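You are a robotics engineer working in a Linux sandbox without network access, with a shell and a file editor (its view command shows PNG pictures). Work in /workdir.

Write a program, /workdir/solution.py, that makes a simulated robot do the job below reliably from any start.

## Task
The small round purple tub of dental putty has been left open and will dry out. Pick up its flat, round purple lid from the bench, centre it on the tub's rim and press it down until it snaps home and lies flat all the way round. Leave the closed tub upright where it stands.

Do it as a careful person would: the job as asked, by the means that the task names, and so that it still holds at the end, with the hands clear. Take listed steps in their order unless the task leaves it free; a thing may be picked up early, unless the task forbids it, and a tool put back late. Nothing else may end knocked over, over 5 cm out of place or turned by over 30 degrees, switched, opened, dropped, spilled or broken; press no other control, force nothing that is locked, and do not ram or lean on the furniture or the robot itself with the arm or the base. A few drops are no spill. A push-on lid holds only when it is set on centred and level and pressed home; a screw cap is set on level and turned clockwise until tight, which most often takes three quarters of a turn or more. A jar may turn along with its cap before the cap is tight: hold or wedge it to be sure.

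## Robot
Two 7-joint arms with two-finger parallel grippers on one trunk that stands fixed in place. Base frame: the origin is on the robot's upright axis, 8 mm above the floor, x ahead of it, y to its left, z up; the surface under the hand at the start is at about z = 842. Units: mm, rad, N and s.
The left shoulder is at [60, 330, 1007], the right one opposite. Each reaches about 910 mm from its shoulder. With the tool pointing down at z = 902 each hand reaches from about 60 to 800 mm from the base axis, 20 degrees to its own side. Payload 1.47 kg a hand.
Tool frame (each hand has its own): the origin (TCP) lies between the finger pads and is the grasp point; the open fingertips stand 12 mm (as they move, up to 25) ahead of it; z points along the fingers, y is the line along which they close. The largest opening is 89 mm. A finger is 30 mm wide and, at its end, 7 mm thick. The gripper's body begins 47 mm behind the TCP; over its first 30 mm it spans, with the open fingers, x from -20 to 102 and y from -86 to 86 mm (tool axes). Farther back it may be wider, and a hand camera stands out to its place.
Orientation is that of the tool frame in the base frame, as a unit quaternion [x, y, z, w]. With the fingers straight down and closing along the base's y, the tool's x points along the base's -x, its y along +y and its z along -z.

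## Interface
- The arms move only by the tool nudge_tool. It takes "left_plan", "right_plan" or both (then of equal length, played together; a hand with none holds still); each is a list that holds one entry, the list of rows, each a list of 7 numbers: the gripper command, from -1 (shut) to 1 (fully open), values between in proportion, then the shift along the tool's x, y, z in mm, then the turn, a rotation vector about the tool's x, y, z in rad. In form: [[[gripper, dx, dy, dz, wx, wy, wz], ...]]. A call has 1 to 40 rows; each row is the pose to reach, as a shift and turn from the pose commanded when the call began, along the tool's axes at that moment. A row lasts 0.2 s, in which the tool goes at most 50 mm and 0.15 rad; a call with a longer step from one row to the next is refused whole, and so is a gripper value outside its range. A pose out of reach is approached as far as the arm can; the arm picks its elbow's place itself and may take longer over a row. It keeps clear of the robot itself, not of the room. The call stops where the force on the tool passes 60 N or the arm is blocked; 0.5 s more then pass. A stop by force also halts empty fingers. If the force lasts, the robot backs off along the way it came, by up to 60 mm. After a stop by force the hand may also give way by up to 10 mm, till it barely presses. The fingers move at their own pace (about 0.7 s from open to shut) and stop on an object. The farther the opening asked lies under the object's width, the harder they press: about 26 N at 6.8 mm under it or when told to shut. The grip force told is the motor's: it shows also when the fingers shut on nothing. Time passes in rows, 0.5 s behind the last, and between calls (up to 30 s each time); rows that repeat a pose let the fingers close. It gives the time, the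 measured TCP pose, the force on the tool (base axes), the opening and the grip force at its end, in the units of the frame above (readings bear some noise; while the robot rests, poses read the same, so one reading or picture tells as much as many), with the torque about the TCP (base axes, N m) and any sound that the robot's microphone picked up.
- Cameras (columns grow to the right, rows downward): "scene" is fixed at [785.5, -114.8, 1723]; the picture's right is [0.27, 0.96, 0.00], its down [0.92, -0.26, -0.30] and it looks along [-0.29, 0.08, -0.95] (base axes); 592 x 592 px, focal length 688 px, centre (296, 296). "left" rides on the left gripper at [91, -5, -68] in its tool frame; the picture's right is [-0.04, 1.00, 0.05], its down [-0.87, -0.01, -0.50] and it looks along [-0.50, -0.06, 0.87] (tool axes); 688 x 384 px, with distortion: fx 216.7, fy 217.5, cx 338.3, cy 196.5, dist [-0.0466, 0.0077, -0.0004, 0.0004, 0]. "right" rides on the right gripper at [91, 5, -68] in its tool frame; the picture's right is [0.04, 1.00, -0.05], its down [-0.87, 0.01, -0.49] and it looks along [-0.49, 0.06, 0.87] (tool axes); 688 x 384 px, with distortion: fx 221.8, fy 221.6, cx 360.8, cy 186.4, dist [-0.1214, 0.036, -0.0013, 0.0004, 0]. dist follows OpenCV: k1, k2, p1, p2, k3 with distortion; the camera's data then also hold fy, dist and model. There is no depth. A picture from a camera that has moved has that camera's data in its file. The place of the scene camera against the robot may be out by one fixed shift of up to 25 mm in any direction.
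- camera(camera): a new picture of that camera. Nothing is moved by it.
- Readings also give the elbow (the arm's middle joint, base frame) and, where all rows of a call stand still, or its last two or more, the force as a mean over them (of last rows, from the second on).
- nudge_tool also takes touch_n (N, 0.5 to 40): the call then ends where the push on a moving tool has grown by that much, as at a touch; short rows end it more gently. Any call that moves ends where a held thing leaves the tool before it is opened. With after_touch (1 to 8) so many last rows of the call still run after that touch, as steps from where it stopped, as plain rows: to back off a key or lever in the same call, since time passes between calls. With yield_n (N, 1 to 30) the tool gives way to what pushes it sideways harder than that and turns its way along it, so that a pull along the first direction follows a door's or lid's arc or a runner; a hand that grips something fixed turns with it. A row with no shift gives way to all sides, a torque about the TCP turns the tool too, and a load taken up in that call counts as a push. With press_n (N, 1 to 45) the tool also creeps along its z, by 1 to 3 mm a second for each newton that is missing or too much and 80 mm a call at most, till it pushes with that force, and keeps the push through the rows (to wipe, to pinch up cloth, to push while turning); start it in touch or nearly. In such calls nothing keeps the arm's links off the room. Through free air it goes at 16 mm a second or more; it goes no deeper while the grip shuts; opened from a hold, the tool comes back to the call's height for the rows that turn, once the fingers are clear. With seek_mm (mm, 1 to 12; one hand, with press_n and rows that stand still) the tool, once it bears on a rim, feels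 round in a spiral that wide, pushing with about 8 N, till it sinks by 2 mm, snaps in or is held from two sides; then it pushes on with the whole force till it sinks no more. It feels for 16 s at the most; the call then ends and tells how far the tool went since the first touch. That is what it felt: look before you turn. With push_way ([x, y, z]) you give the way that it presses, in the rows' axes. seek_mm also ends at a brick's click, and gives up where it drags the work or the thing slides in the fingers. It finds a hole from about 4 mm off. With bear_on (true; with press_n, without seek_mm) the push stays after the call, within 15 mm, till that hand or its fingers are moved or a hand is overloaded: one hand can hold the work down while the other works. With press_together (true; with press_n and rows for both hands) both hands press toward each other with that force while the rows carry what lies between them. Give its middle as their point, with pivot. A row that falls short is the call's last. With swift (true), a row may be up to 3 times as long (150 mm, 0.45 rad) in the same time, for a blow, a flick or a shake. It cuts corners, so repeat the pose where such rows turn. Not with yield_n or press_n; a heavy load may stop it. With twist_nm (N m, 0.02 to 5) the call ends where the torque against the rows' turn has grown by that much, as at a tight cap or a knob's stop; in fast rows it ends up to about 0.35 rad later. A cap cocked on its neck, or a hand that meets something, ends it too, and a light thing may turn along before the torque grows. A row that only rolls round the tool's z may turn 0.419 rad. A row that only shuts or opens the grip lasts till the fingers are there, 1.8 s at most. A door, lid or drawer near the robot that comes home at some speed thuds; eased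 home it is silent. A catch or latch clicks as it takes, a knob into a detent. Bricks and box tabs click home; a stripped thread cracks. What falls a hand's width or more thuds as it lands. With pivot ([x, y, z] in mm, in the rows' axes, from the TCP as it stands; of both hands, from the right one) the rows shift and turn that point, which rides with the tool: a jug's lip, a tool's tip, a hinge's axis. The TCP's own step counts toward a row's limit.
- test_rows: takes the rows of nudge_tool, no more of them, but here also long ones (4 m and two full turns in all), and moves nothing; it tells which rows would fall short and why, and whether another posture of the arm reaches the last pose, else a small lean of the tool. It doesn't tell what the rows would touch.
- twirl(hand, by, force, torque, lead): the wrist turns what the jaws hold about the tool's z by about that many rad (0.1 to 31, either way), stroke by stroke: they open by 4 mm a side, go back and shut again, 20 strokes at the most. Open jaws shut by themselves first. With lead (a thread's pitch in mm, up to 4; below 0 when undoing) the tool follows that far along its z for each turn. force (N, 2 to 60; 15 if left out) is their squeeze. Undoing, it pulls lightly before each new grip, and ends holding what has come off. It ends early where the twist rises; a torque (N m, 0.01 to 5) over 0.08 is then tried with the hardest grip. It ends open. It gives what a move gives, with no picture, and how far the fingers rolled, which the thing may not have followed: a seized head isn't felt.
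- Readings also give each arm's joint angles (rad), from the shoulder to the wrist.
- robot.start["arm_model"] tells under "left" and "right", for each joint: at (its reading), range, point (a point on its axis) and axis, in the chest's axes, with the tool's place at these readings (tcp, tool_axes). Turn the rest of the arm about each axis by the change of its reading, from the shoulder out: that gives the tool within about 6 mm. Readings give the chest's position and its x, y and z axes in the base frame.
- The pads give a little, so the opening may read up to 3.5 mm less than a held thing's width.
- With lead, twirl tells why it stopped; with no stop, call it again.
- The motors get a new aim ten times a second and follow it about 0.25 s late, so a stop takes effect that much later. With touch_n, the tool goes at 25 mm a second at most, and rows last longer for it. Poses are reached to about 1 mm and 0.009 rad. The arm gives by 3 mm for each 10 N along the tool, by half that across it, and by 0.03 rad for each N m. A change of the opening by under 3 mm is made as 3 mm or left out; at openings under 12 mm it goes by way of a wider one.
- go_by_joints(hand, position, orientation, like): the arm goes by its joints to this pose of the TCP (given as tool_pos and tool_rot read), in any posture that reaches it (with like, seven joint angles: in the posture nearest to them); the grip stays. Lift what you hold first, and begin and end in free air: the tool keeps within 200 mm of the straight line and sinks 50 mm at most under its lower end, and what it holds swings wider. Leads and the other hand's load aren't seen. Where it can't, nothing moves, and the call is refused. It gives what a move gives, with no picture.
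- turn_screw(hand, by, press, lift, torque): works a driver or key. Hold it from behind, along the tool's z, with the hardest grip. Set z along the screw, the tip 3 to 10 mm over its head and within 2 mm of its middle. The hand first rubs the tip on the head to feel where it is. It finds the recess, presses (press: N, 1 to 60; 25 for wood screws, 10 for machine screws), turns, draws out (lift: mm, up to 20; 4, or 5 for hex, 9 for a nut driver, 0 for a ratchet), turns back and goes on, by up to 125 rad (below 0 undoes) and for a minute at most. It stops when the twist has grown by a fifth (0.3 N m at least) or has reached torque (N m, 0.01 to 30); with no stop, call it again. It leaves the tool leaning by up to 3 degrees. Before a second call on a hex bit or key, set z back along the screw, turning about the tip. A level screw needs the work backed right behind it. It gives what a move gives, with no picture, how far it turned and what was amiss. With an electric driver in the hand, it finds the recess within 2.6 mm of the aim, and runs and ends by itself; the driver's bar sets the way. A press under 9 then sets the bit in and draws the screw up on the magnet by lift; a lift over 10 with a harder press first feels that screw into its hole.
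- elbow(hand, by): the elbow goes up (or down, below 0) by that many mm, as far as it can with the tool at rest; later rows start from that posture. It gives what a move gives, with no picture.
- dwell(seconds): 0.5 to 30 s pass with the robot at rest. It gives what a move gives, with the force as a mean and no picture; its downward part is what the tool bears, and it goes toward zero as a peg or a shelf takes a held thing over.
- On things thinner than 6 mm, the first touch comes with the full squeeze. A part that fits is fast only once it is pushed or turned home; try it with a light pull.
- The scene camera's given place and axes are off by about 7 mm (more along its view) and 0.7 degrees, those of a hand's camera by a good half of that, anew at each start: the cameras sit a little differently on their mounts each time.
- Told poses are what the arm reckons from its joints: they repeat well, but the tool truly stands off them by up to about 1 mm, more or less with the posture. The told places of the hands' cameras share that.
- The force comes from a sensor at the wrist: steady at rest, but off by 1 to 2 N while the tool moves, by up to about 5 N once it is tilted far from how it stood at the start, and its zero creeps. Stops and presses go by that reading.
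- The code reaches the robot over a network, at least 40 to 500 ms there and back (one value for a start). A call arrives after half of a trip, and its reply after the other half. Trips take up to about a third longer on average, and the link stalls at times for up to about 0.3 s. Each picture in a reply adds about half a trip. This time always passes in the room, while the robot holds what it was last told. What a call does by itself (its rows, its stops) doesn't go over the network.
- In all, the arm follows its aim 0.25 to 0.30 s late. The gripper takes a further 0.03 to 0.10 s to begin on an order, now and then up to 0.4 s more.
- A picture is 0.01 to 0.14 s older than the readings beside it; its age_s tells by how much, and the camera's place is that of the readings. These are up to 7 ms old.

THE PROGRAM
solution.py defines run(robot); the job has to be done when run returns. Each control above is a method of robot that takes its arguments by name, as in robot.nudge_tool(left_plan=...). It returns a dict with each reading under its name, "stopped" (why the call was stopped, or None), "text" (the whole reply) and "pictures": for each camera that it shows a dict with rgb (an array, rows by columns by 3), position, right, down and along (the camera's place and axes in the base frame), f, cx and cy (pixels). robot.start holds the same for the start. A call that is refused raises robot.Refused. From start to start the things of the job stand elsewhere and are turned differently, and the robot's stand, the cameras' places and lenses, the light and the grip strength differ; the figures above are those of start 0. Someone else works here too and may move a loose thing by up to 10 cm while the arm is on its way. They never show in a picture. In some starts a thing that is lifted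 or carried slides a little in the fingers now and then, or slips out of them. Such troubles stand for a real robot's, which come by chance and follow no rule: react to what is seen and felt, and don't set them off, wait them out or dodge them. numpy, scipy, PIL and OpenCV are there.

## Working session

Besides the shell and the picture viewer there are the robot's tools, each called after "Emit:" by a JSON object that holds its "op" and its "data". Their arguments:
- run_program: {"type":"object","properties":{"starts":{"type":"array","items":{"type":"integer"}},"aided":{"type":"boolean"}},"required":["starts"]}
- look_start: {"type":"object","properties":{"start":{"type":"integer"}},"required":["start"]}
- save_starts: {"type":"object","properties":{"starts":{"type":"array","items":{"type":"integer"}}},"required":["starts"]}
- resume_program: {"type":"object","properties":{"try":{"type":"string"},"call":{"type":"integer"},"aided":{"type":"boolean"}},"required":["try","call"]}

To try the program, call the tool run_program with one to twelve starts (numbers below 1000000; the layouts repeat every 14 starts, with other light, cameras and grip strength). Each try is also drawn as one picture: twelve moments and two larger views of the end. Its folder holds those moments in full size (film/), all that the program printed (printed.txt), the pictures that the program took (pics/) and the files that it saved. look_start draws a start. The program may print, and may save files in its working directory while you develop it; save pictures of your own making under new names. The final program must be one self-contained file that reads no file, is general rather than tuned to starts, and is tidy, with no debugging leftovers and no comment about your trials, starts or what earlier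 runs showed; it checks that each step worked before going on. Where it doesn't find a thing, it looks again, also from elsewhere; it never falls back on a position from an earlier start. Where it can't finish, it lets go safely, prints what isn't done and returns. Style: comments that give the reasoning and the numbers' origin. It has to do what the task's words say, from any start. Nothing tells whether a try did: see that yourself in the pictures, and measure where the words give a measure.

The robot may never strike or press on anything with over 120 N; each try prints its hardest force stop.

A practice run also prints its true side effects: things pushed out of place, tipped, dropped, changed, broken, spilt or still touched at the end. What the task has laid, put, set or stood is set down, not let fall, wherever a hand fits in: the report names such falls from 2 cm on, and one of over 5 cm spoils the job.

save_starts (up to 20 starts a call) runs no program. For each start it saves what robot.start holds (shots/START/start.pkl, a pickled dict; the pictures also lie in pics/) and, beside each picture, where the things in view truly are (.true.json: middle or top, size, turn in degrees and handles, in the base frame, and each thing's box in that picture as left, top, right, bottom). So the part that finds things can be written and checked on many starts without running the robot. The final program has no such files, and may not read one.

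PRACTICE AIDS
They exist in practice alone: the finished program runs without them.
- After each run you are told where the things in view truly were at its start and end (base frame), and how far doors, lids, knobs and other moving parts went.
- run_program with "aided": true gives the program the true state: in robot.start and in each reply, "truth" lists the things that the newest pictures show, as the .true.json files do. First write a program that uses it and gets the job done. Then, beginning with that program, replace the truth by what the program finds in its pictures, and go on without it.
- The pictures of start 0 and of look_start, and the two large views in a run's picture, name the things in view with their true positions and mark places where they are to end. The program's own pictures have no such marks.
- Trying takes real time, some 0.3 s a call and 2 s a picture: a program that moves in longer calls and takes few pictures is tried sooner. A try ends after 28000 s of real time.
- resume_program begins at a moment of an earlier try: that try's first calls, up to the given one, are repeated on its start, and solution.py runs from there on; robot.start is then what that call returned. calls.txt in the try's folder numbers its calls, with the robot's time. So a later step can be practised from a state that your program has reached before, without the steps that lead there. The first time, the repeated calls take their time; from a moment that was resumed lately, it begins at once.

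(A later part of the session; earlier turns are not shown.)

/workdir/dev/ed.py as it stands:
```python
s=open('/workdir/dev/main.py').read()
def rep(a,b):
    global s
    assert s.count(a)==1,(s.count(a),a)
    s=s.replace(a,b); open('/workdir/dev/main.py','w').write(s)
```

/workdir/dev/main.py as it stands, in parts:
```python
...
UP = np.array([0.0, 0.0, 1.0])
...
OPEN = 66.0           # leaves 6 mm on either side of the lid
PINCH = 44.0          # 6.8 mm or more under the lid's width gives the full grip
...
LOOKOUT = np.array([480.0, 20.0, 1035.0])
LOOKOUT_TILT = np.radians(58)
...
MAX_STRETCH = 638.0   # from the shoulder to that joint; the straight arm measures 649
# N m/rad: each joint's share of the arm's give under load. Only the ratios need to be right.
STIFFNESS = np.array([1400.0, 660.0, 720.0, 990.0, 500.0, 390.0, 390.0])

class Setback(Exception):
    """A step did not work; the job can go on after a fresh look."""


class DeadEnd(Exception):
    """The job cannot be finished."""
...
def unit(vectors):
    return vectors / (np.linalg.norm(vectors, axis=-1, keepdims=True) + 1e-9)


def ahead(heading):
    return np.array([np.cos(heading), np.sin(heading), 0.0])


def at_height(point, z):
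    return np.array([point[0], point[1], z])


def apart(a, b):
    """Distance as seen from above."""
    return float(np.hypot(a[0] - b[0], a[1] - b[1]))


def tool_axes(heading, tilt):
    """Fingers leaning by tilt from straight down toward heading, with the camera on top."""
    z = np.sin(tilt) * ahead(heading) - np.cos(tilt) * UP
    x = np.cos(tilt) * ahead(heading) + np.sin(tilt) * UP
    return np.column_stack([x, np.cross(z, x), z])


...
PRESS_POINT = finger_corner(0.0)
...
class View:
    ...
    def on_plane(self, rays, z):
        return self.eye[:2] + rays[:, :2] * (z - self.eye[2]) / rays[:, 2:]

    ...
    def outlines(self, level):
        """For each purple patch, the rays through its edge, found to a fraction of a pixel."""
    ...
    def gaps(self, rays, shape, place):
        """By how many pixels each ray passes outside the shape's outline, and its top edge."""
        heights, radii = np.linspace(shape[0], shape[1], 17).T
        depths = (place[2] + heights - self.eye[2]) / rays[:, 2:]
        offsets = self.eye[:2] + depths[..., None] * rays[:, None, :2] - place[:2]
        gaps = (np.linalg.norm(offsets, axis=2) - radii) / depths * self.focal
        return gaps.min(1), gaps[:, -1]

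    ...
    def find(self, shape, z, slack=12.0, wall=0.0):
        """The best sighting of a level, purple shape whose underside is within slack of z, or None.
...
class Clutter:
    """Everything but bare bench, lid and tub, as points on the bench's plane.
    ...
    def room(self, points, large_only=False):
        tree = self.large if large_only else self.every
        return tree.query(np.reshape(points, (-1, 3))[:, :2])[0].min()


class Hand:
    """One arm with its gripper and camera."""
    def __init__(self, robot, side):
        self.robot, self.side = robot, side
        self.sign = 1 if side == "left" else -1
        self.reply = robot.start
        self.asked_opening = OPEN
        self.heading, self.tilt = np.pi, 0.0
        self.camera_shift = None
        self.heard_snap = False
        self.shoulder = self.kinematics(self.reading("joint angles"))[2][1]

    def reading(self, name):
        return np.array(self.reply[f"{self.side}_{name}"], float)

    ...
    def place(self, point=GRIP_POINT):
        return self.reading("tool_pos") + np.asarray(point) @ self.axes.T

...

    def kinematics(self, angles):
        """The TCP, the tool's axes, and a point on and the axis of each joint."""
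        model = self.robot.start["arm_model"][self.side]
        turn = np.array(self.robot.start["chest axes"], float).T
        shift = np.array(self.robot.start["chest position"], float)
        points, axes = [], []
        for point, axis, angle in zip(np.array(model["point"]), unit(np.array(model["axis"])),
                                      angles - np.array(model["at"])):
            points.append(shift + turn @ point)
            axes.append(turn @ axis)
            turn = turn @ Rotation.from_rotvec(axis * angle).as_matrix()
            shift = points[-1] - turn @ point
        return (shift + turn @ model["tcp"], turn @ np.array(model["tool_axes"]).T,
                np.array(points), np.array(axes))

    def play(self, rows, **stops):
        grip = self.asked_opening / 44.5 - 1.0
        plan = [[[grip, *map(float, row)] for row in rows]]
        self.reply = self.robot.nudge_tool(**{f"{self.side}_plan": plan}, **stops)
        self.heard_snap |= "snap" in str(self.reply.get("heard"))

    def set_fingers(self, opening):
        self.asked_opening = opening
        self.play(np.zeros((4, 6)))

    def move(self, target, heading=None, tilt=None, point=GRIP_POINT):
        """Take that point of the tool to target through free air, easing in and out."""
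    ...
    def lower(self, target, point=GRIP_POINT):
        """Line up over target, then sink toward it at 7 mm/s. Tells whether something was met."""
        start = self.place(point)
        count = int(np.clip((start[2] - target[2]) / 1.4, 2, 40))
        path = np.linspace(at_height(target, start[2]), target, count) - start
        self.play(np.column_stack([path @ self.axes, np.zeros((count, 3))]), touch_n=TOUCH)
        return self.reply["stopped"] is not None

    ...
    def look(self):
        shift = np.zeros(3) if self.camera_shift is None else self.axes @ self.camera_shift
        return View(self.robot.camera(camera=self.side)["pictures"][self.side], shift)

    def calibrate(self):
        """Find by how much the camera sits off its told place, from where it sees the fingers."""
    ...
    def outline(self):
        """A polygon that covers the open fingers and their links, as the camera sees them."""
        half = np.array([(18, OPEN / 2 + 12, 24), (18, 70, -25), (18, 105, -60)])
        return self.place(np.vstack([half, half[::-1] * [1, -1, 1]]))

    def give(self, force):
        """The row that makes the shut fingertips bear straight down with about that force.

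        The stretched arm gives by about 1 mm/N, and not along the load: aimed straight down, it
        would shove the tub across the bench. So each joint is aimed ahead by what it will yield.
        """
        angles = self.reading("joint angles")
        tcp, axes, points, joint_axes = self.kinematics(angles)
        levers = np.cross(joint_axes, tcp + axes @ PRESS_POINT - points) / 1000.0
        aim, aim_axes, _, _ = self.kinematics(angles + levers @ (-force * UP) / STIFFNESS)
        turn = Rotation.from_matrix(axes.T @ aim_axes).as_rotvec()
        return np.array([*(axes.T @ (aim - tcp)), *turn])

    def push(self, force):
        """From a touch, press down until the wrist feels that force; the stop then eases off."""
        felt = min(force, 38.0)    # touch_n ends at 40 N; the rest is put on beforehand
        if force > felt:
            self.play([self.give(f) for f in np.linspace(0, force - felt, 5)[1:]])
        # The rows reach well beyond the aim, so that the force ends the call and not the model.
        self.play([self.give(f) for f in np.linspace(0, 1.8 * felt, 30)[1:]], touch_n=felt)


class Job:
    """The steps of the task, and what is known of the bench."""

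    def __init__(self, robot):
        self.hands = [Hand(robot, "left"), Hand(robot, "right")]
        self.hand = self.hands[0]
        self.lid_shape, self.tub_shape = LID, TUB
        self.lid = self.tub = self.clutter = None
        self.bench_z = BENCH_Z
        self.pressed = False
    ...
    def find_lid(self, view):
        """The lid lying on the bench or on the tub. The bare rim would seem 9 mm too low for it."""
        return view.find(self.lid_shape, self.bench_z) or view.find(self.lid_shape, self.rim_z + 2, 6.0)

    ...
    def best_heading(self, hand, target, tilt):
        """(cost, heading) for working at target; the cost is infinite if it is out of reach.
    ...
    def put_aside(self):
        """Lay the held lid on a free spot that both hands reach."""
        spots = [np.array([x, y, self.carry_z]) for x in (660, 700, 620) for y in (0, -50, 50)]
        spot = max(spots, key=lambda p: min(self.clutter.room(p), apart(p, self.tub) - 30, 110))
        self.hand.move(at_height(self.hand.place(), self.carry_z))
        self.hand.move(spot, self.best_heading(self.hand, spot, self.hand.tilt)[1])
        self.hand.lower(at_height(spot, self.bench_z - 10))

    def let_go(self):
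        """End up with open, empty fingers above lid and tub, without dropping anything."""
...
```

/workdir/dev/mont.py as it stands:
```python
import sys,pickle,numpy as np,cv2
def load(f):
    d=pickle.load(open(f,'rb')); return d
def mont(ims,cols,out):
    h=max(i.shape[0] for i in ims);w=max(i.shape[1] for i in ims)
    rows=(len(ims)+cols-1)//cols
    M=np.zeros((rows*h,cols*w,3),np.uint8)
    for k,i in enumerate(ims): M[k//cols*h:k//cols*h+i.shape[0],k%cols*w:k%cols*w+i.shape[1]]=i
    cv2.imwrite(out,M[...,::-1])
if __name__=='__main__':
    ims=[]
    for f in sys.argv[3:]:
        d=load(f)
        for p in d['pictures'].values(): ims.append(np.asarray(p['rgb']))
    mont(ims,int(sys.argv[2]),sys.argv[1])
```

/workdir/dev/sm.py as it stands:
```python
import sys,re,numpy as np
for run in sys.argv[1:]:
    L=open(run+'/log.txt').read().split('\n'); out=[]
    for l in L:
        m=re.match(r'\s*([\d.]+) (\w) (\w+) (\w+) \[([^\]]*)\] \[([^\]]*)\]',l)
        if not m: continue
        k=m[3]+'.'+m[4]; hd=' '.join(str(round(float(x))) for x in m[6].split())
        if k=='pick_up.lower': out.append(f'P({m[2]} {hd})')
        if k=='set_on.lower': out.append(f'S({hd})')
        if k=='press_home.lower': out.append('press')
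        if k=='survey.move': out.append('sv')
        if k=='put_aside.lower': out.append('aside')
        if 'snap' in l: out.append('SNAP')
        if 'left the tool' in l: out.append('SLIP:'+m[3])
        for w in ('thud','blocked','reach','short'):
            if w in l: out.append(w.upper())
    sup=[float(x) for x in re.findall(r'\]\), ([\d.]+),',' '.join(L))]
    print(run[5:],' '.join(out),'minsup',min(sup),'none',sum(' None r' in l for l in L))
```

```bash
cd /workdir && PYTHONPATH=dev python - <<'E'
import ed; from ed import rep
s=ed.s
rep(s[s.index('    def kinematics('):s.index('    def play(')],'')
rep(s[s.index('    def give('):s.index('class Job:')],'''    def push(self, force):
        """From a touch, press down until the wrist feels that force; the stop then eases off.

        Under load the fingertips yield up and outward, so a push aimed straight down would shove
        the tub across the bench. Aimed against the way they yield, it bears straight down.
        """
        outward = at_height(self.place(PRESS_POINT) - self.shoulder, 0.0)
        reach = np.linalg.norm(outward)
        yields = (reach / SOFT_REACH) ** 2 * (UP + SWING_HEIGHT / reach * unit(outward))
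        per_newton = [*(-yields @ self.axes), 0.0, 0.0, 0.0]
        felt = min(force, 38.0)    # touch_n ends at 40 N; the rest is put on beforehand
        if force > felt:
            self.play(np.outer(np.linspace(0, force - felt, 5)[1:], per_newton))
        # The rows go well beyond the aim, so that the force ends the call and not the estimate.
        self.play(np.outer(np.linspace(0, 1.6 * felt, 30)[1:], per_newton), touch_n=felt)


''')
rep(s[s.index('# N m/rad: each'):s.index('\n\nclass Setback')],'''# The arm's give under a load on the leaning fingertips, from force and pose readings: they swing
# about a point this far above them at the shoulder, by 1 mm/N when they are this far from it.
SWING_HEIGHT = 175.0
SOFT_REACH = 760.0
''')
rep('''self.kinematics(self.reading("joint angles"))[2][1]''','''(np.array(robot.start["arm_model"][side]["point"][1])
                         @ robot.start["chest axes"] + robot.start["chest position"])''')
E
cat > dev/x3.py <<'E'
_set_on=Job.set_on; _left=[1]
def set_on(s):
    if _left[0]:
        _left[0]-=1
        k=int(abs(s.hands[0].robot.start['left_tool_pos'][0])*10)%4
        d=(22,30,38,46)[k]; print('drop at',d)
        s.hand.move(at_height(s.tub,s.carry_z)-d*ahead(s.hand.heading)); s.hand.set_fingers(OPEN); raise Setback('test drop')
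    _set_on(s)
Job.set_on=set_on
E
cat dev/main.py dev/dbg.py dev/x3.py > solution.py; python - <<'E'
import pickle,sys; sys.path.insert(0,'/workdir/dev')
from main import *
for s in range(2,34):
    class R: start=pickle.load(open(f'/workdir/shots/{s}/start.pkl','rb'))
    print(s,(22,30,38,46)[int(abs(R.start['left_tool_pos'][0])*10)%4],end='; ')
print(Hand(R,'right').shoulder)
E
```

```text
2 22; 3 30; 4 46; 5 38; 6 38; 7 46; 8 22; 9 46; 10 30; 11 30; 12 38; 13 30; 14 38; 15 38; 16 38; 17 38; 18 22; 19 30; 20 30; 21 46; 22 30; 23 38; 24 30; 25 46; 26 38; 27 46; 28 46; 29 46; 30 22; 31 46; 32 30; 33 22; [  60. -330. 1007.]
```

Emit:
{"op": "run_program", "data": {"starts": [18,4,6,20], "aided": true}}

```text
start 18: the program ran to its end; ended at 81 s after 54 calls; force stops 0; side effects: none; picture: runs/014_start18/film.png
truly, at the start (base frame, mm): putty tub middle [658.0, 74.0, 868.0], turned -44.0 degrees; end lamp lower arm middle [577.0, -253.0, 1130.0], turned to 0.0 degrees (shut -30.0, open 30.0); end lamp swivel middle [545.0, -273.0, 898.0], turned to 0.0 degrees (shut -70.0, open 70.0); syringe screw plunger middle [719.0, 278.0, 946.0], turned to 0.0 degrees (shut 0.0, open 360.0); syringe screw plunger middle [716.0, 312.0, 946.0], turned to 0.0 degrees (shut 0.0, open 360.0); dentine syringe middle [719.0, 278.0, 893.0], turned 103.0 degrees; syringe screw plunger middle [735.0, 314.0, 946.0], turned to 0.0 degrees (shut 0.0, open 360.0); dentine syringe middle [716.0, 312.0, 893.0], turned 99.0 degrees
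truly, at the end (base frame, mm): putty tub lid middle [658.0, 74.0, 888.0], turned 113.0 degrees; end lamp lower arm middle [577.0, -253.0, 1130.0], turned to 0.0 degrees (shut -30.0, open 30.0); end lamp swivel middle [545.0, -273.0, 898.0], turned to 0.0 degrees (shut -70.0, open 70.0); syringe screw plunger middle [719.0, 278.0, 946.0], turned to 0.0 degrees (shut 0.0, open 360.0); dentine syringe middle [719.0, 278.0, 893.0], turned 103.0 degrees; syringe screw plunger middle [716.0, 312.0, 946.0], turned to 0.0 degrees (shut 0.0, open 360.0); syringe screw plunger middle [758.0, 282.0, 946.0], turned to 0.0 degrees (shut 0.0, open 360.0); syringe cap middle [719.0, 278.0, 864.0], turned 103.0 degrees; syringe screw plunger middle [735.0, 314.0, 946.0], turned to 0.0 degrees (shut 0.0, open 360.0); dentine syringe middle [716.0, 312.0, 893.0], turned 99.0 degrees; syringe screw plunger middle [777.0, 284.0, 946.0], turned to 0.0 degrees (shut 0.0, open 360.0); dentine syringe middle [758.0, 282.0, 893.0], turned 101.0 degrees; syringe screw plunger middle [754.0, 316.0, 946.0], turned to 0.0 degrees (shut 0.0, open 360.0); dentine syringe rack middle [746.0, 298.0, 885.0], turned 96.0 degrees; dentine syringe middle [735.0, 314.0, 893.0], turned 86.0 degrees; syringe cap middle [716.0, 312.0, 864.0], turned 99.0 degrees
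truly, parts that move: end lamp lower arm turns from -30 (shut) to 30 (open) degrees: 0 at the start, 0 to 0 on the way, 0 at the end; end lamp swivel turns from -70 (shut) to 70 (open) degrees: 0 at the start, 0 to 0 on the way, 0 at the end; syringe screw plunger turns from 0 (shut) to 360 (open) degrees: 0 at the start, 0 to 0 on the way, 0 at the end; syringe screw plunger turns from 0 (shut) to 360 (open) degrees: 0 at the start, 0 to 0 on the way, 0 at the end; syringe screw plunger turns from 0 (shut) to 360 (open) degrees: 0 at the start, 0 to 0 on the way, 0 at the end; teaching lamp lower arm turns from -30 (shut) to 30 (open) degrees: 0 at the start, 0 to 0 on the way, 0 at the end; teaching lamp swivel turns from -70 (shut) to 70 (open) degrees: -0 at the start, -0 to -0 on the way, -0 at the end; syringe screw plunger turns from 0 (shut) to 360 (open) degrees: -0 at the start, -0 to -0 on the way, -0 at the end
drop at 22
Setback: test drop.
The lid has snapped home and lies flat on the tub.

start 4: the program ran to its end; ended at 100 s after 68 calls; force stops 0; side effects: none; picture: runs/014_start4/film.png
truly, at the start (base frame, mm): putty tub middle [658.0, 74.0, 868.0], turned -44.0 degrees; end lamp lower arm middle [577.0, -253.0, 1130.0], turned to 0.0 degrees (shut -30.0, open 30.0); end lamp swivel middle [545.0, -273.0, 898.0], turned to 0.0 degrees (shut -70.0, open 70.0); syringe screw plunger middle [719.0, 278.0, 946.0], turned to 0.0 degrees (shut 0.0, open 360.0); syringe screw plunger middle [716.0, 312.0, 946.0], turned to 0.0 degrees (shut 0.0, open 360.0); dentine syringe middle [719.0, 278.0, 893.0], turned 103.0 degrees; syringe screw plunger middle [735.0, 313.0, 946.0], turned to 0.0 degrees (shut 0.0, open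 360.0); dentine syringe middle [716.0, 312.0, 893.0], turned 99.0 degrees; end lamp upper arm middle [733.0, -153.0, 1353.0], turned to 0.0 degrees (shut -35.0, open 35.0); putty tub lid middle [761.0, -107.0, 855.0], turned 75.0 degrees; syringe screw plunger middle [758.0, 282.0, 946.0], turned to 0.0 degrees (shut 0.0, open 360.0); syringe cap middle [719.0, 278.0, 864.0], turned 103.0 degrees
truly, at the end (base frame, mm): putty tub lid middle [659.0, 74.0, 888.0], turned 113.0 degrees; end lamp lower arm middle [577.0, -253.0, 1130.0], turned to 0.0 degrees (shut -30.0, open 30.0); end lamp swivel middle [545.0, -273.0, 898.0], turned to 0.0 degrees (shut -70.0, open 70.0); syringe screw plunger middle [719.0, 278.0, 946.0], turned to 0.0 degrees (shut 0.0, open 360.0); dentine syringe middle [719.0, 278.0, 893.0], turned 103.0 degrees; syringe screw plunger middle [716.0, 312.0, 946.0], turned to 0.0 degrees (shut 0.0, open 360.0); syringe screw plunger middle [758.0, 282.0, 946.0], turned to 0.0 degrees (shut 0.0, open 360.0); syringe cap middle [719.0, 278.0, 864.0], turned 103.0 degrees; syringe screw plunger middle [735.0, 313.0, 946.0], turned to 0.0 degrees (shut 0.0, open 360.0); dentine syringe middle [716.0, 312.0, 893.0], turned 99.0 degrees; syringe screw plunger middle [777.0, 283.0, 946.0], turned to 0.0 degrees (shut 0.0, open 360.0); dentine syringe middle [758.0, 282.0, 893.0], turned 101.0 degrees; syringe screw plunger middle [754.0, 315.0, 946.0], turned to 0.0 degrees (shut 0.0, open 360.0); dentine syringe rack middle [746.0, 298.0, 885.0], turned 96.0 degrees; dentine syringe middle [735.0, 313.0, 893.0], turned 86.0 degrees; syringe cap middle [716.0, 312.0, 864.0], turned 99.0 degrees
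truly, parts that move: end lamp lower arm turns from -30 (shut) to 30 (open) degrees: 0 at the start, 0 to 0 on the way, 0 at the end; end lamp swivel turns from -70 (shut) to 70 (open) degrees: 0 at the start, 0 to 0 on the way, 0 at the end; syringe screw plunger turns from 0 (shut) to 360 (open) degrees: 0 at the start, 0 to 0 on the way, 0 at the end; syringe screw plunger turns from 0 (shut) to 360 (open) degrees: 0 at the start, 0 to 0 on the way, 0 at the end; syringe screw plunger turns from 0 (shut) to 360 (open) degrees: 0 at the start, 0 to 0 on the way, 0 at the end; end lamp upper arm turns from -35 (shut) to 35 (open) degrees: 0 at the start, 0 to 0 on the way, 0 at the end; syringe screw plunger turns from 0 (shut) to 360 (open) degrees: 0 at the start, 0 to 0 on the way, 0 at the end; teaching lamp lower arm turns from -30 (shut) to 30 (open) degrees: 0 at the start, 0 to 0 on the way, 0 at the end
drop at 46
Setback: test drop.
Setback: the lid has slipped out of the fingers.
The lid has snapped home and lies flat on the tub.

start 6: the program ran to its end; ended at 143 s after 97 calls; force stops 0; side effects: none; picture: runs/014_start6/film.png
truly, at the start (base frame, mm): putty tub middle [722.0, 177.0, 870.0], turned 4.0 degrees; end lamp lower arm middle [603.0, -220.0, 1131.0], turned to 0.0 degrees (shut -30.0, open 30.0); end lamp swivel middle [571.0, -240.0, 899.0], turned to 0.0 degrees (shut -70.0, open 70.0); teaching lamp lower arm middle [662.0, 573.0, 1115.0], turned to 0.0 degrees (shut -30.0, open 30.0); teaching lamp swivel middle [608.0, 553.0, 899.0], turned to -0.0 degrees (shut -70.0, open 70.0)
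truly, at the end (base frame, mm): end lamp lower arm middle [603.0, -220.0, 1131.0], turned to 0.0 degrees (shut -30.0, open 30.0); end lamp swivel middle [571.0, -240.0, 899.0], turned to 0.0 degrees (shut -70.0, open 70.0); putty tub lid middle [720.0, 177.0, 889.0], turned -179.0 degrees; syringe screw plunger middle [748.0, 310.0, 947.0], turned to 0.0 degrees (shut 0.0, open 360.0); dentine syringe middle [748.0, 310.0, 894.0], turned 102.0 degrees; end lamp upper arm middle [759.0, -120.0, 1355.0], turned to 0.0 degrees (shut -35.0, open 35.0); syringe screw plunger middle [745.0, 344.0, 947.0], turned to 0.0 degrees (shut 0.0, open 360.0); syringe screw plunger middle [787.0, 314.0, 947.0], turned to 0.0 degrees (shut 0.0, open 360.0); syringe cap middle [748.0, 310.0, 865.0], turned 102.0 degrees
truly, parts that move: end lamp lower arm turns from -30 (shut) to 30 (open) degrees: 0 at the start, 0 to 0 on the way, 0 at the end; end lamp swivel turns from -70 (shut) to 70 (open) degrees: 0 at the start, 0 to 0 on the way, 0 at the end; teaching lamp lower arm turns from -30 (shut) to 30 (open) degrees: 0 at the start, 0 to 0 on the way, 0 at the end; teaching lamp swivel turns from -70 (shut) to 70 (open) degrees: -0 at the start, -0 to -0 on the way, -0 at the end; syringe screw plunger turns from 0 (shut) to 360 (open) degrees: 0 at the start, 0 to 0 on the way, 0 at the end; end lamp upper arm turns from -35 (shut) to 35 (open) degrees: 0 at the start, 0 to 0 on the way, 0 at the end; syringe screw plunger turns from 0 (shut) to 360 (open) degrees: 0 at the start, 0 to 0 on the way, 0 at the end; syringe screw plunger turns from 0 (shut) to 360 (open) degrees: 0 at the start, 0 to 0 on the way, 0 at the end
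Setback: the lid has slipped out of the fingers.
drop at 38
Setback: test drop.
Setback: the lid has slipped out of the fingers.
Setback: the lid has slipped out of the fingers.
The lid has snapped home and lies flat on the tub.

start 20: the program ran to its end; ended at 80 s after 40 calls; force stops 0; side effects: none; picture: runs/014_start20/film.png
truly, at the start (base frame, mm): putty tub middle [722.0, 177.0, 870.0], turned 4.0 degrees; end lamp lower arm middle [603.0, -220.0, 1131.0], turned to 0.0 degrees (shut -30.0, open 30.0); end lamp swivel middle [571.0, -240.0, 899.0], turned to 0.0 degrees (shut -70.0, open 70.0); syringe screw plunger middle [748.0, 310.0, 947.0], turned to 0.0 degrees (shut 0.0, open 360.0); syringe screw plunger middle [745.0, 344.0, 947.0], turned to 0.0 degrees (shut 0.0, open 360.0); syringe screw plunger middle [765.0, 346.0, 947.0], turned to 0.0 degrees (shut 0.0, open 360.0); dentine syringe middle [748.0, 310.0, 894.0], turned 102.0 degrees; dentine syringe middle [745.0, 344.0, 894.0], turned 98.0 degrees; syringe screw plunger middle [787.0, 314.0, 947.0], turned to 0.0 degrees (shut 0.0, open 360.0); putty tub lid middle [785.0, -91.0, 857.0], turned 109.0 degrees; syringe screw plunger middle [784.0, 348.0, 947.0], turned to 0.0 degrees (shut 0.0, open 360.0); syringe screw plunger middle [729.0, 450.0, 947.0], turned to -0.0 degrees (shut 0.0, open 360.0); end lamp upper arm middle [759.0, -120.0, 1355.0], turned to 0.0 degrees (shut -35.0, open 35.0); dentine syringe middle [765.0, 346.0, 894.0], turned 85.0 degrees; teaching lamp lower arm middle [662.0, 573.0, 1115.0], turned to 0.0 degrees (shut -30.0, open 30.0); syringe screw plunger middle [807.0, 316.0, 947.0], turned to 0.0 degrees (shut 0.0, open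 360.0)
truly, at the end (base frame, mm): putty tub middle [722.0, 177.0, 870.0], turned 4.0 degrees; end lamp lower arm middle [603.0, -220.0, 1131.0], turned to 0.0 degrees (shut -30.0, open 30.0); putty tub lid middle [692.0, 163.0, 879.0], turned 135.0 degrees; end lamp swivel middle [571.0, -240.0, 899.0], turned to 0.0 degrees (shut -70.0, open 70.0); syringe screw plunger middle [748.0, 310.0, 947.0], turned to 0.0 degrees (shut 0.0, open 360.0); dentine syringe middle [748.0, 310.0, 894.0], turned 102.0 degrees; syringe screw plunger middle [745.0, 344.0, 947.0], turned to 0.0 degrees (shut 0.0, open 360.0); end lamp upper arm middle [759.0, -120.0, 1355.0], turned to 0.0 degrees (shut -35.0, open 35.0); syringe screw plunger middle [787.0, 314.0, 947.0], turned to 0.0 degrees (shut 0.0, open 360.0)
truly, parts that move: end lamp lower arm turns from -30 (shut) to 30 (open) degrees: 0 at the start, 0 to 0 on the way, 0 at the end; end lamp swivel turns from -70 (shut) to 70 (open) degrees: 0 at the start, 0 to 0 on the way, 0 at the end; syringe screw plunger turns from 0 (shut) to 360 (open) degrees: 0 at the start, 0 to 0 on the way, 0 at the end; syringe screw plunger turns from 0 (shut) to 360 (open) degrees: 0 at the start, 0 to 0 on the way, 0 at the end; syringe screw plunger turns from 0 (shut) to 360 (open) degrees: 0 at the start, 0 to 0 on the way, 0 at the end; syringe screw plunger turns from 0 (shut) to 360 (open) degrees: 0 at the start, 0 to 0 on the way, 0 at the end; syringe screw plunger turns from 0 (shut) to 360 (open) degrees: 0 at the start, 0 to 0 on the way, 0 at the end; syringe screw plunger turns from 0 (shut) to 360 (open) degrees: -0 at the start, -0 to -0 on the way, -0 at the end
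drop at 30
Setback: test drop.
Not done: the lid is not pressed home on the tub, because the tub is nowhere to be seen.
```

```bash
cd /workdir && python dev/sm.py runs/014*; cat > dev/vw.py <<'E'
import sys; sys.path.insert(0,'dev')
from mont import *
mont([load(f)['pic']['rgb'] for f in sys.argv[1:]],2,'dev/m0.png')
E
ls runs/014_start20/*.pkl | wc -l; python dev/vw.py runs/014_start20/v{08,09,12,13}.pkl; sed 's/ q \[[^]]*\]//; s/array//' runs/014_start6/log.txt | grep -A9 'set_on set_fingers\|close_tub set_on' | cut -c1-120 | head -12
```

```text
014_start18 sv P(l -25 45) P(l 13 45) S(13 45) press SNAP minsup 0.71 none 1
014_start20 sv P(l -22 45) sv sv sv sv sv sv minsup 0.88 none 8
014_start4 sv P(l -25 45) P(l 13 45) SLIP:sight_tub P(l 12 45) S(13 45) press SNAP minsup 0.88 none 0
014_start6 sv P(l -22 45) SLIP:sight_tub P(l 6 45) P(l 28 45) SLIP:sight_tub P(l 27 45) SLIP:pick_up P(l 27 45) S(28 45) press SNAP minsup 0.71 none 0
14
  59.5 l set_on set_fingers [688.4 160.1 894.4] [27.2 45. ] F [ 0.4 -0.2  0.2] op 65.5 
  60.7 l let_go move [688.2 160.1 931. ] [27.2 45. ] F [0.2 0.2 0. ] op 65.5 
  62.2 l let_go set_fingers [688.2 159.9 930.7] [27.2 45. ] F [0.1 0.2 0. ] op 65.5 
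      look 12
      find lid 854.0 (([673. , 154.7, 853.9]), 0.96, 0.0) r 27.0
  64.0 l approach_lid move [628.6 131.4 949. ] [28. 45.] F [ 0.   0.1 -0.3] op 65.5 
      look 13
      find lid 853.9 (([673.4, 154.6, 854.5]), 1.0, 0.0) r 27.0
  65.8 l approach_lid move [674.5 154.4 896.3] [28. 45.] F [0.2 0.  0. ] op 65.5 
      look 14
--
 122.5 l set_on set_fingers [722.5 177.2 887.5] [27.5 45. ] F [0.2 0.1 0.2] op 66.0 
```

View /workdir/dev/m0.png

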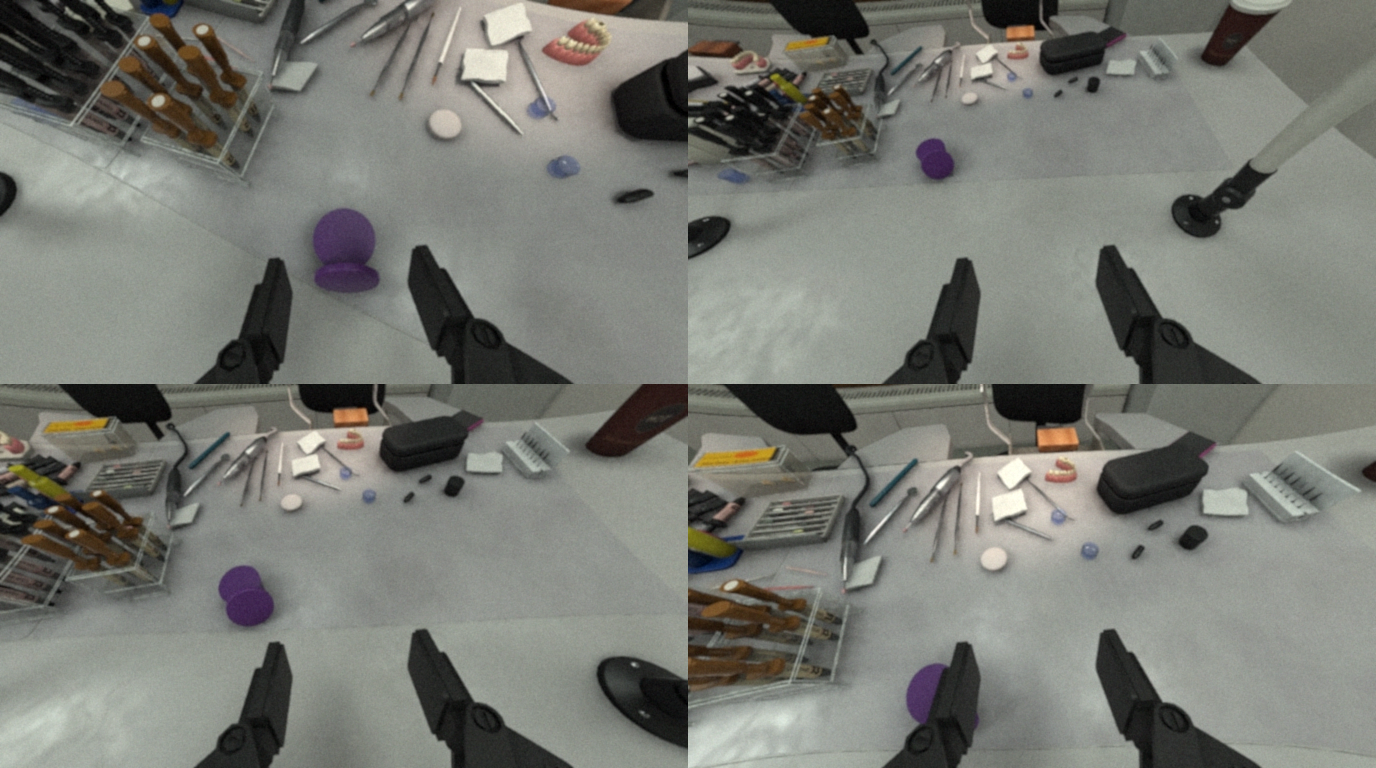

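```bash
cd /workdir && PYTHONPATH=dev python - <<'E'
import ed; from ed import rep
s=ed.s
rep('''        return max(found, key=lambda seen: seen.support, default=None)
''','''        return max(found, key=lambda seen: seen.support, default=None)

    def find_leaning(self, lid_shape, tub_shape, tub):
        """(place, heading, slope) of a lid that leans against the tub's rim, or None."""
        rays = np.vstack([np.empty((0, 3)), *self.outlines(PURPLE_LEVELS[0])])
        near = np.linalg.norm(self.on_plane(rays, tub[2]) - tub[:2], axis=1) < 100
        rays = rays[near & (self.gaps(rays, tub_shape, tub)[0] > 2.0)]
        if len(rays) < 40:
            return None

        def misfit(pose):
            # In axes that slope with the lid, it is a level shape like any other.
            axes = tool_axes(*pose[3:]) * [1, -1, -1]
            return self.gaps(rays @ axes, lid_shape, self.eye + (pose[:3] - self.eye) @ axes)[0]

        def propped(heading, slope):
            foot = tub - (tub_shape[1, 1] + tub_shape[1, 0] / np.tan(slope)) * ahead(heading)
            return np.array([*foot + lid_shape[1, 1] * tool_axes(heading, slope)[:, 0], heading, slope])

        # Under 36 degrees a 54 mm lid no longer reaches from the bench to the 32 mm high rim.
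        guess = min((propped(heading, slope) for heading in np.radians(np.arange(-90, 91, 6))
                     for slope in np.radians(np.arange(36, 88, 4))),
                    key=lambda pose: np.median(abs(misfit(pose))))
        leeway = np.array([2.0, 2.0, 1.0, 0.05, 0.05])
        pose = least_squares(lambda p: np.append(misfit(p), (p - guess) / leeway), guess,
                             loss="soft_l1", x_scale=leeway).x
        return (pose[:3], *pose[3:]) if np.median(abs(misfit(pose))) < 0.8 else None
''')
rep('''        for level in (0.14, 0.28, 0.08):    # usual light, lilac surroundings, washed out by glare
''','''        for level in PURPLE_LEVELS:
''')
rep('''BENCH_Z = 842.0 ''','''# Their log(blue / green) lies 0.25 to 0.9 over the bench's. These thresholds suit, in turn, plain
# light, lilac surroundings and a face that is washed out by glare.
PURPLE_LEVELS = (0.14, 0.28, 0.08)
BENCH_Z = 842.0 ''')
rep(s[s.index('    def survey(self):'):s.index('    def best_heading')],'''    def find_tub(self, view):
        if self.tub is None:    # until the bench's height is known, only a wall tells tub from lid
            return view.find(self.tub_shape, self.bench_z, 35.0, wall=0.15)
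        return view.find(self.tub_shape, self.bench_z)

    def search(self, name, find, overview):
        """A thing's place; if the overview does not show it, look to the sides and from nearer."""
        seen = find(overview)
        for step, heading in (([-30, 0, 0], 0.5), ([-30, 0, 0], -0.5), ([130, 40, -60], 0.0),
                              ([250, 60, -70], 0.0), ([250, -80, -70], -0.5)):
            if not seen:
                self.hand.move(LOOKOUT + step, heading)
                seen = find(self.hand.look())
        if not seen:
            raise DeadEnd(f"the {name} is nowhere to be seen")
        return seen.place

    def survey(self):
        """Find the tub, the obstacles and the lid from the lookout."""
        hand, first_time = self.hand, self.tub is None
        hand.move(LOOKOUT, 0.0, LOOKOUT_TILT)
        if hand.camera_shift is None:
            hand.calibrate()
        overview, hand_outline = hand.look(), hand.outline()
        self.tub = self.search("tub", self.find_tub, overview)
        if first_time:
            self.bench_z = self.tub[2]
        self.clutter = Clutter(overview, self.bench_z, hand_outline)
        self.lid = self.search("lid", self.find_lid, overview)

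''')
rep('''        hand.move(at_height(hand.place(), self.carry_z))

    def held_lid''','''        # A lid that lies against the tub is drawn away as it rises, lest it catch on the wall.
        away = 0.0 if on_tub else max(0.0, 72.0 - apart(self.lid, self.tub))
        hand.move(at_height(hand.place() + away * unit(self.lid - self.tub), self.carry_z))

    def held_lid''')
rep(s[s.index('    def put_aside(self):'):s.index('    def let_go')],'''    def put_aside(self, tilt):
        """Bring the held lid down on a free spot that both hands reach at any tilt."""
        hand = self.hand
        spots = [np.array([x, y, self.carry_z]) for x in (640, 600) for y in (20, -30, 70)]
        spot = max(spots, key=lambda p: min(self.clutter.room(p), apart(p, self.tub) - 30, 110))
        hand.move(at_height(hand.place(), self.carry_z))
        hand.move(spot, self.best_heading(hand, spot, tilt)[1], tilt)
        hand.lower(at_height(spot, self.bench_z - 10))

    def lay_flat(self, place, heading, slope):
        """Take a leaning lid across its level diameter, turn it level and lay it down."""
        hand, tilt = self.hand, np.radians(55)
        hand.move(place + 35 * UP, heading, tilt)
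        hand.lower(place - 7 * UP)    # so that the pads reach well past its middle
        hand.set_fingers(PINCH)
        if not hand.holds_lid:
            raise Setback("the fingers missed the leaning lid")
        hand.move(hand.place() - 70 * ahead(heading) + 8 * UP)
        self.put_aside(max(tilt - slope, np.radians(5)))

''')
rep("                self.put_aside()\n","                self.put_aside(hand.tilt)\n")
rep(s[s.index('    def start_over(self):'):s.index('    def close_tub')],'''    def look_beside_tub(self):
        """The lid after a slip at the rim. If it leans against the tub, it is laid flat first."""
        hand = self.hand
        hand.move(self.tub - 110 * ahead(hand.heading) + 80 * UP)
        view = hand.look()
        lid, tub = self.find_lid(view), self.find_tub(view)
        self.tub = tub.place if tub else self.tub
        leaning = None if lid else view.find_leaning(self.lid_shape, self.tub_shape, self.tub)
        if not leaning:
            return lid
        self.lay_flat(*leaning)
        self.let_go()
        return self.find_lid(hand.look())

    def start_over(self):
        """After a setback: free the hand and look for the lid, first right under it."""
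        self.let_go()
        seen = None
        if self.lid is not None:
            seen = self.find_lid(self.hand.look())
            if not seen and apart(self.hand.place(), self.tub) < 80:
                seen = self.look_beside_tub()
        if seen:
            self.lid = seen.place
        else:
            self.survey()

''')
rep("ATTEMPTS = 8","ATTEMPTS = 12")
E
sed -i 's/(22,30,38,46)/(27,30,33,28.5)/' dev/x3.py; cat dev/main.py dev/dbg.py dev/x3.py > solution.py; grep -m3 'find lid' runs/013_start98/log.txt
```

```text
      find lid 842.4 (array([ 756.3, -197.9,  842.8]), 1.0, 0.32) r 27.0
      find lid 842.8 (array([ 756.7, -197.3,  841.1]), 1.0, 0.0) r 27.0
      find lid 841.1 (array([ 756.2, -196.3,  840.1]), 1.0, 0.0) r 27.0
```

Emit:
{"op": "run_program", "data": {"starts": [20,12,29], "aided": true}}

```text
start 20: the program ran to its end; ended at 148 s after 70 calls; force stops 0; side effects: none; picture: runs/015_start20/film.png
truly, at the start (base frame, mm): putty tub middle [722.0, 177.0, 870.0], turned 4.0 degrees; end lamp lower arm middle [603.0, -220.0, 1131.0], turned to 0.0 degrees (shut -30.0, open 30.0); end lamp swivel middle [571.0, -240.0, 899.0], turned to 0.0 degrees (shut -70.0, open 70.0); syringe screw plunger middle [748.0, 310.0, 947.0], turned to 0.0 degrees (shut 0.0, open 360.0); syringe screw plunger middle [745.0, 344.0, 947.0], turned to 0.0 degrees (shut 0.0, open 360.0); syringe screw plunger middle [765.0, 346.0, 947.0], turned to 0.0 degrees (shut 0.0, open 360.0); dentine syringe middle [748.0, 310.0, 894.0], turned 102.0 degrees; dentine syringe middle [745.0, 344.0, 894.0], turned 98.0 degrees; syringe screw plunger middle [787.0, 314.0, 947.0], turned to 0.0 degrees (shut 0.0, open 360.0);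 putty tub lid middle [785.0, -91.0, 857.0], turned 109.0 degrees; syringe screw plunger middle [784.0, 348.0, 947.0], turned to 0.0 degrees (shut 0.0, open 360.0); syringe screw plunger middle [729.0, 450.0, 947.0], turned to -0.0 degrees (shut 0.0, open 360.0); end lamp upper arm middle [759.0, -120.0, 1355.0], turned to 0.0 degrees (shut -35.0, open 35.0); dentine syringe middle [765.0, 346.0, 894.0], turned 85.0 degrees; teaching lamp lower arm middle [662.0, 573.0, 1115.0], turned to 0.0 degrees (shut -30.0, open 30.0); syringe screw plunger middle [807.0, 316.0, 947.0], turned to 0.0 degrees (shut 0.0, open 360.0)
truly, at the end (base frame, mm): putty tub middle [721.0, 177.0, 870.0], turned 3.0 degrees; end lamp lower arm middle [603.0, -220.0, 1131.0], turned to 0.0 degrees (shut -30.0, open 30.0); end lamp swivel middle [571.0, -240.0, 899.0], turned to 0.0 degrees (shut -70.0, open 70.0); putty tub lid middle [721.0, 177.0, 889.0], turned 163.0 degrees; syringe screw plunger middle [748.0, 310.0, 947.0], turned to 0.0 degrees (shut 0.0, open 360.0); dentine syringe middle [748.0, 310.0, 894.0], turned 102.0 degrees; end lamp upper arm middle [759.0, -120.0, 1355.0], turned to 0.0 degrees (shut -35.0, open 35.0); syringe screw plunger middle [745.0, 344.0, 947.0], turned to 0.0 degrees (shut 0.0, open 360.0); syringe screw plunger middle [787.0, 314.0, 947.0], turned to 0.0 degrees (shut 0.0, open 360.0); syringe cap middle [748.0, 310.0, 865.0], turned 102.0 degrees
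truly, parts that move: end lamp lower arm turns from -30 (shut) to 30 (open) degrees: 0 at the start, 0 to 0 on the way, 0 at the end; end lamp swivel turns from -70 (shut) to 70 (open) degrees: 0 at the start, 0 to 0 on the way, 0 at the end; syringe screw plunger turns from 0 (shut) to 360 (open) degrees: 0 at the start, 0 to 0 on the way, 0 at the end; syringe screw plunger turns from 0 (shut) to 360 (open) degrees: 0 at the start, 0 to 0 on the way, 0 at the end; syringe screw plunger turns from 0 (shut) to 360 (open) degrees: 0 at the start, 0 to 0 on the way, 0 at the end; syringe screw plunger turns from 0 (shut) to 360 (open) degrees: 0 at the start, 0 to 0 on the way, 0 at the end; syringe screw plunger turns from 0 (shut) to 360 (open) degrees: 0 at the start, 0 to 0 on the way, 0 at the end; syringe screw plunger turns from 0 (shut) to 360 (open) degrees: -0 at the start, -0 to -0 on the way, -0 at the end
drop at 30
Setback: test drop.
The lid has snapped home and lies flat on the tub.

start 12: the program ran to its end; ended at 416 s after 267 calls; force stops 0; side effects: none; picture: runs/015_start12/film.png
truly, at the start (base frame, mm): putty tub middle [832.0, 80.0, 872.0], turned 10.0 degrees; end lamp lower arm middle [579.0, -346.0, 1133.0], turned to 0.0 degrees (shut -30.0, open 30.0); end lamp swivel middle [546.0, -365.0, 902.0], turned to 0.0 degrees (shut -70.0, open 70.0); teaching lamp lower arm middle [670.0, 444.0, 1118.0], turned to 0.0 degrees (shut -30.0, open 30.0); teaching lamp swivel middle [615.0, 426.0, 902.0], turned to -0.0 degrees (shut -70.0, open 70.0); strip bag middle [749.0, 701.0, 863.0], turned 107.0 degrees; putty tub lid middle [759.0, -217.0, 859.0], turned 75.0 degrees; end lamp upper arm middle [739.0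, -253.0, 1357.0], turned to 0.0 degrees (shut -35.0, open 35.0); mixing tip middle [771.0, 545.0, 860.0], turned -161.0 degrees; cotton roll box lid middle [796.0, 484.0, 921.0], turned to -0.0 degrees (shut 0.0, open 115.0); dappen dish middle [718.0, 422.0, 867.0], turned 116.0 degrees; syringe screw plunger middle [730.0, 352.0, 950.0], turned to -0.0 degrees (shut 0.0, open 360.0)
truly, at the end (base frame, mm): putty tub middle [832.0, 80.0, 872.0], turned 10.0 degrees; syringe screw plunger middle [745.0, 178.0, 950.0], turned to 0.0 degrees (shut 0.0, open 360.0); syringe screw plunger middle [744.0, 212.0, 950.0], turned to 0.0 degrees (shut 0.0, open 360.0); dentine syringe middle [745.0, 178.0, 896.0], turned 100.0 degrees; syringe screw plunger middle [763.0, 213.0, 950.0], turned to 0.0 degrees (shut 0.0, open 360.0); dentine syringe middle [744.0, 212.0, 896.0], turned 96.0 degrees; syringe screw plunger middle [784.0, 180.0, 950.0], turned to 0.0 degrees (shut 0.0, open 360.0); teaching lamp lower arm middle [670.0, 444.0, 1118.0], turned to 0.0 degrees (shut -30.0, open 30.0); teaching lamp swivel middle [615.0, 426.0, 902.0], turned to -0.0 degrees (shut -70.0, open 70.0); putty tub lid middle [801.0, 67.0, 881.0], turned 122.0 degrees; syringe screw plunger middle [783.0, 214.0, 950.0], turned to 0.0 degrees (shut 0.0, open 360.0); dentine syringe middle [763.0, 213.0, 896.0], turned 83.0 degrees; dentine syringe middle [784.0, 180.0, 896.0], turned 98.0 degrees; syringe screw plunger middle [804.0, 181.0, 950.0], turned to 0.0 degrees (shut 0.0, open 360.0); end lamp lower arm middle [579.0, -346.0, 1133.0], turned to 0.0 degrees (shut -30.0, open 30.0); dentine syringe rack middle [774.0, 196.0, 888.0], turned 93.0 degrees
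truly, parts that move: end lamp lower arm turns from -30 (shut) to 30 (open) degrees: 0 at the start, 0 to 0 on the way, 0 at the end; end lamp swivel turns from -70 (shut) to 70 (open) degrees: 0 at the start, 0 to 0 on the way, 0 at the end; teaching lamp lower arm turns from -30 (shut) to 30 (open) degrees: 0 at the start, 0 to 0 on the way, 0 at the end; teaching lamp swivel turns from -70 (shut) to 70 (open) degrees: -0 at the start, -0 to -0 on the way, -0 at the end; end lamp upper arm turns from -35 (shut) to 35 (open) degrees: 0 at the start, 0 to 0 on the way, 0 at the end; cotton roll box lid turns from 0 (shut) to 115 (open) degrees: -0 at the start, -0 to -0 on the way, -0 at the end; syringe screw plunger turns from 0 (shut) to 360 (open) degrees: -0 at the start, -0 to -0 on the way, -0 at the end; syringe screw plunger turns from 0 (shut) to 360 (open) degrees: 0 at the start, 0 to 0 on the way, 0 at the end
drop at 33
Setback: test drop.
Setback: the lid is no longer where it was.
Setback: the lid is no longer where it was.
Setback: the lid is no longer where it was.
Setback: the lid is no longer where it was.
Setback: the lid is no longer where it was.
Setback: the lid is no longer where it was.
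Setback: the lid is no longer where it was.
Setback: the lid is no longer where it was.
Setback: the lid is no longer where it was.
Setback: the lid is no longer where it was.
Setback: the lid is no longer where it was.
Not done: the lid is not pressed home on the tub, because it did not work in 12 attempts.

start 29: the program ran to its end; ended at 90 s after 60 calls; force stops 0; side effects: none; picture: runs/015_start29/film.png
truly, at the start (base frame, mm): putty tub middle [645.0, 144.0, 874.0], turned -19.0 degrees; end lamp lower arm middle [580.0, -135.0, 1136.0], turned to 0.0 degrees (shut -30.0, open 30.0); end lamp swivel middle [551.0, -158.0, 904.0], turned to 0.0 degrees (shut -70.0, open 70.0); end lamp upper arm middle [726.0, -19.0, 1359.0], turned to 0.0 degrees (shut -35.0, open 35.0); syringe screw plunger middle [670.0, 407.0, 952.0], turned to 0.0 degrees (shut 0.0, open 360.0)
truly, at the end (base frame, mm): end lamp lower arm middle [580.0, -135.0, 1136.0], turned to 0.0 degrees (shut -30.0, open 30.0); end lamp swivel middle [551.0, -158.0, 904.0], turned to 0.0 degrees (shut -70.0, open 70.0); putty tub lid middle [642.0, 143.0, 894.0], turned 147.0 degrees; end lamp upper arm middle [726.0, -19.0, 1359.0], turned to 0.0 degrees (shut -35.0, open 35.0); loose tip cap middle [816.0, 31.0, 863.0], turned -169.0 degrees; stain pot lid middle [841.0, -20.0, 878.0], turned 133.0 degrees; stain pot middle [841.0, -20.0, 865.0], turned 133.0 degrees; syringe screw plunger middle [670.0, 407.0, 952.0], turned to 0.0 degrees (shut 0.0, open 360.0)
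truly, parts that move: end lamp lower arm turns from -30 (shut) to 30 (open) degrees: 0 at the start, 0 to 0 on the way, 0 at the end; end lamp swivel turns from -70 (shut) to 70 (open) degrees: 0 at the start, 0 to 0 on the way, 0 at the end; end lamp upper arm turns from -35 (shut) to 35 (open) degrees: 0 at the start, 0 to 0 on the way, 0 at the end; syringe screw plunger turns from 0 (shut) to 360 (open) degrees: 0 at the start, 0 to 0 on the way, 0 at the end; teaching lamp lower arm turns from -30 (shut) to 30 (open) degrees: 0 at the start, 0 to 0 on the way, 0 at the end; teaching lamp swivel turns from -70 (shut) to 70 (open) degrees: -0 at the start, -0 to -0 on the way, -0 at the end; syringe screw plunger turns from 0 (shut) to 360 (open) degrees: 0 at the start, 0 to 0 on the way, 0 at the end; syringe screw plunger turns from 0 (shut) to 360 (open) degrees: -0 at the start, -0 to -0 on the way, -0 at the end
drop at 28.5
Setback: test drop.
The lid has snapped home and lies flat on the tub.
```

```bash
cd /workdir && python dev/sm.py runs/015_start2*; for r in 12 20; do sed 's/ q \[[^]]*\]//; s/array//' runs/015_start$r/log.txt | grep -v look\  | grep -A17 -m1 'set_on set_fingers' | cut -c1-105; echo; done
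```

```text
015_start20 sv P(l -22 45) aside aside P(l 0 45) S(28 45) press SNAP minsup 0.79 none 4
015_start29 sv P(l -2 45) P(l 29 45) S(29 45) press press SNAP minsup 0.83 none 0
  50.1 r set_on set_fingers [802.5  68.  896.6] [23.6 50. ] F [-0.2 -0.6  0.2] op 65.5 
  51.5 r let_go move [802.2  67.7 933.1] [23.6 50. ] F [-0.1 -0.5  0.2] op 65.5 
  53.0 r let_go set_fingers [802.3  67.7 933.3] [23.6 50. ] F [-0.3 -0.4  0.4] op 65.5 
      find lid 856.6 None r 27.16
      find lid 890.6 None r 27.16
  55.0 r look_beside_tub move [732.4  36.5 939.3] [23.6 50. ] F [-0.2 -0.7  0.7] op 65.5 
      find lid 856.6 None r 27.16
      find lid 890.6 (([805.3,  67.9, 891.7]), 0.5, 0.01) r 27.16
      find tub 856.6 (([833.3,  81. , 858.4]), 0.79, 0.01) r 26.0
  57.1 r approach_lid move [758.   53.5 987. ] [17.1 50. ] F [ 0.  -0.5  0.6] op 65.5 
      find lid 891.7 None r 27.16
  58.5 r let_go move [757.6  53.4 986.4] [17.1 50. ] F [ 0.  -0.6  0.3] op 65.5 
  59.9 r let_go set_fingers [757.8  53.4 986.7] [17.1 50. ] F [-0.2 -0.5  0.4] op 65.5 
      find lid 856.6 None r 27.16
      find lid 890.6 None r 27.16
  63.7 r survey move [ 479.9   18.6 1035. ] [ 0. 58.] F [-0.1 -0.8  0.3] op 65.5 
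      find tub 856.6 None r 26.0
  66.3 r search move [ 450.4   20.4 1034.5] [28.6 58. ] F [-0.3 -0.5  0.4] op 65.5 

  47.0 l set_on set_fingers [696.8 164.3 894.7] [27.6 45. ] F [0.3 0.  0.6] op 65.5 
  48.5 l let_go move [696.3 164.1 931.2] [27.6 45. ] F [-0.1 -0.1  0.1] op 65.5 
  50.2 l let_go set_fingers [696.4 164.3 930.8] [27.6 45. ] F [0.3 0.  0.2] op 65.5 
      find lid 854.2 None r 27.0
      find lid 888.2 None r 27.0
  53.1 l look_beside_tub move [625.8 127.5 934.8] [27.6 45. ] F [0.  0.  0.3] op 65.5 
      find lid 854.2 None r 27.0
      find lid 888.2 None r 27.0
      find tub 854.2 (([723.3, 178.4, 854.2]), 0.79, 0.0) r 26.0
  56.3 l lay_flat move [697.1 163.8 910.4] [17.6 55. ] F [0.4 0.4 0.1] op 65.5 
  63.0 l lay_flat lower [697.1 162.5 869.7] [17.6 55. ] F [ 0.2 -0.1  0.4] op 65.5 
  64.9 l lay_flat set_fingers [697.  162.8 869.8] [17.6 55. ] F [ 0.3 -0.1  0.9] op 53.1 
  67.2 l lay_flat move [630.2 142.8 877. ] [17.6 55. ] F [0.2 0.  0.7] op 53.1 
  68.8 l put_aside move [630.5 142.1 895.1] [17.6 55. ] F [0.3 0.1 0.6] op 53.1 
  72.3 l put_aside move [640.3  19.8 893.5] [0. 5.] F [-0.2  0.1 -0.2] op 53.1 
  78.6 l put_aside lower [640.6  19.7 860.9] [0. 5.] F [ 0.6 -0.2  0.7] op 53.1 ["stopped in row 27 (left
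  80.3 l put_aside move [640.5  19.6 895. ] [0. 5.] F [-0.1  0.2 -0.3] op 53.1 
  81.6 l put_aside move [639.7  20.4 894.3] [0. 5.] F [-0.1  0.1  0.3] op 53.1 
```

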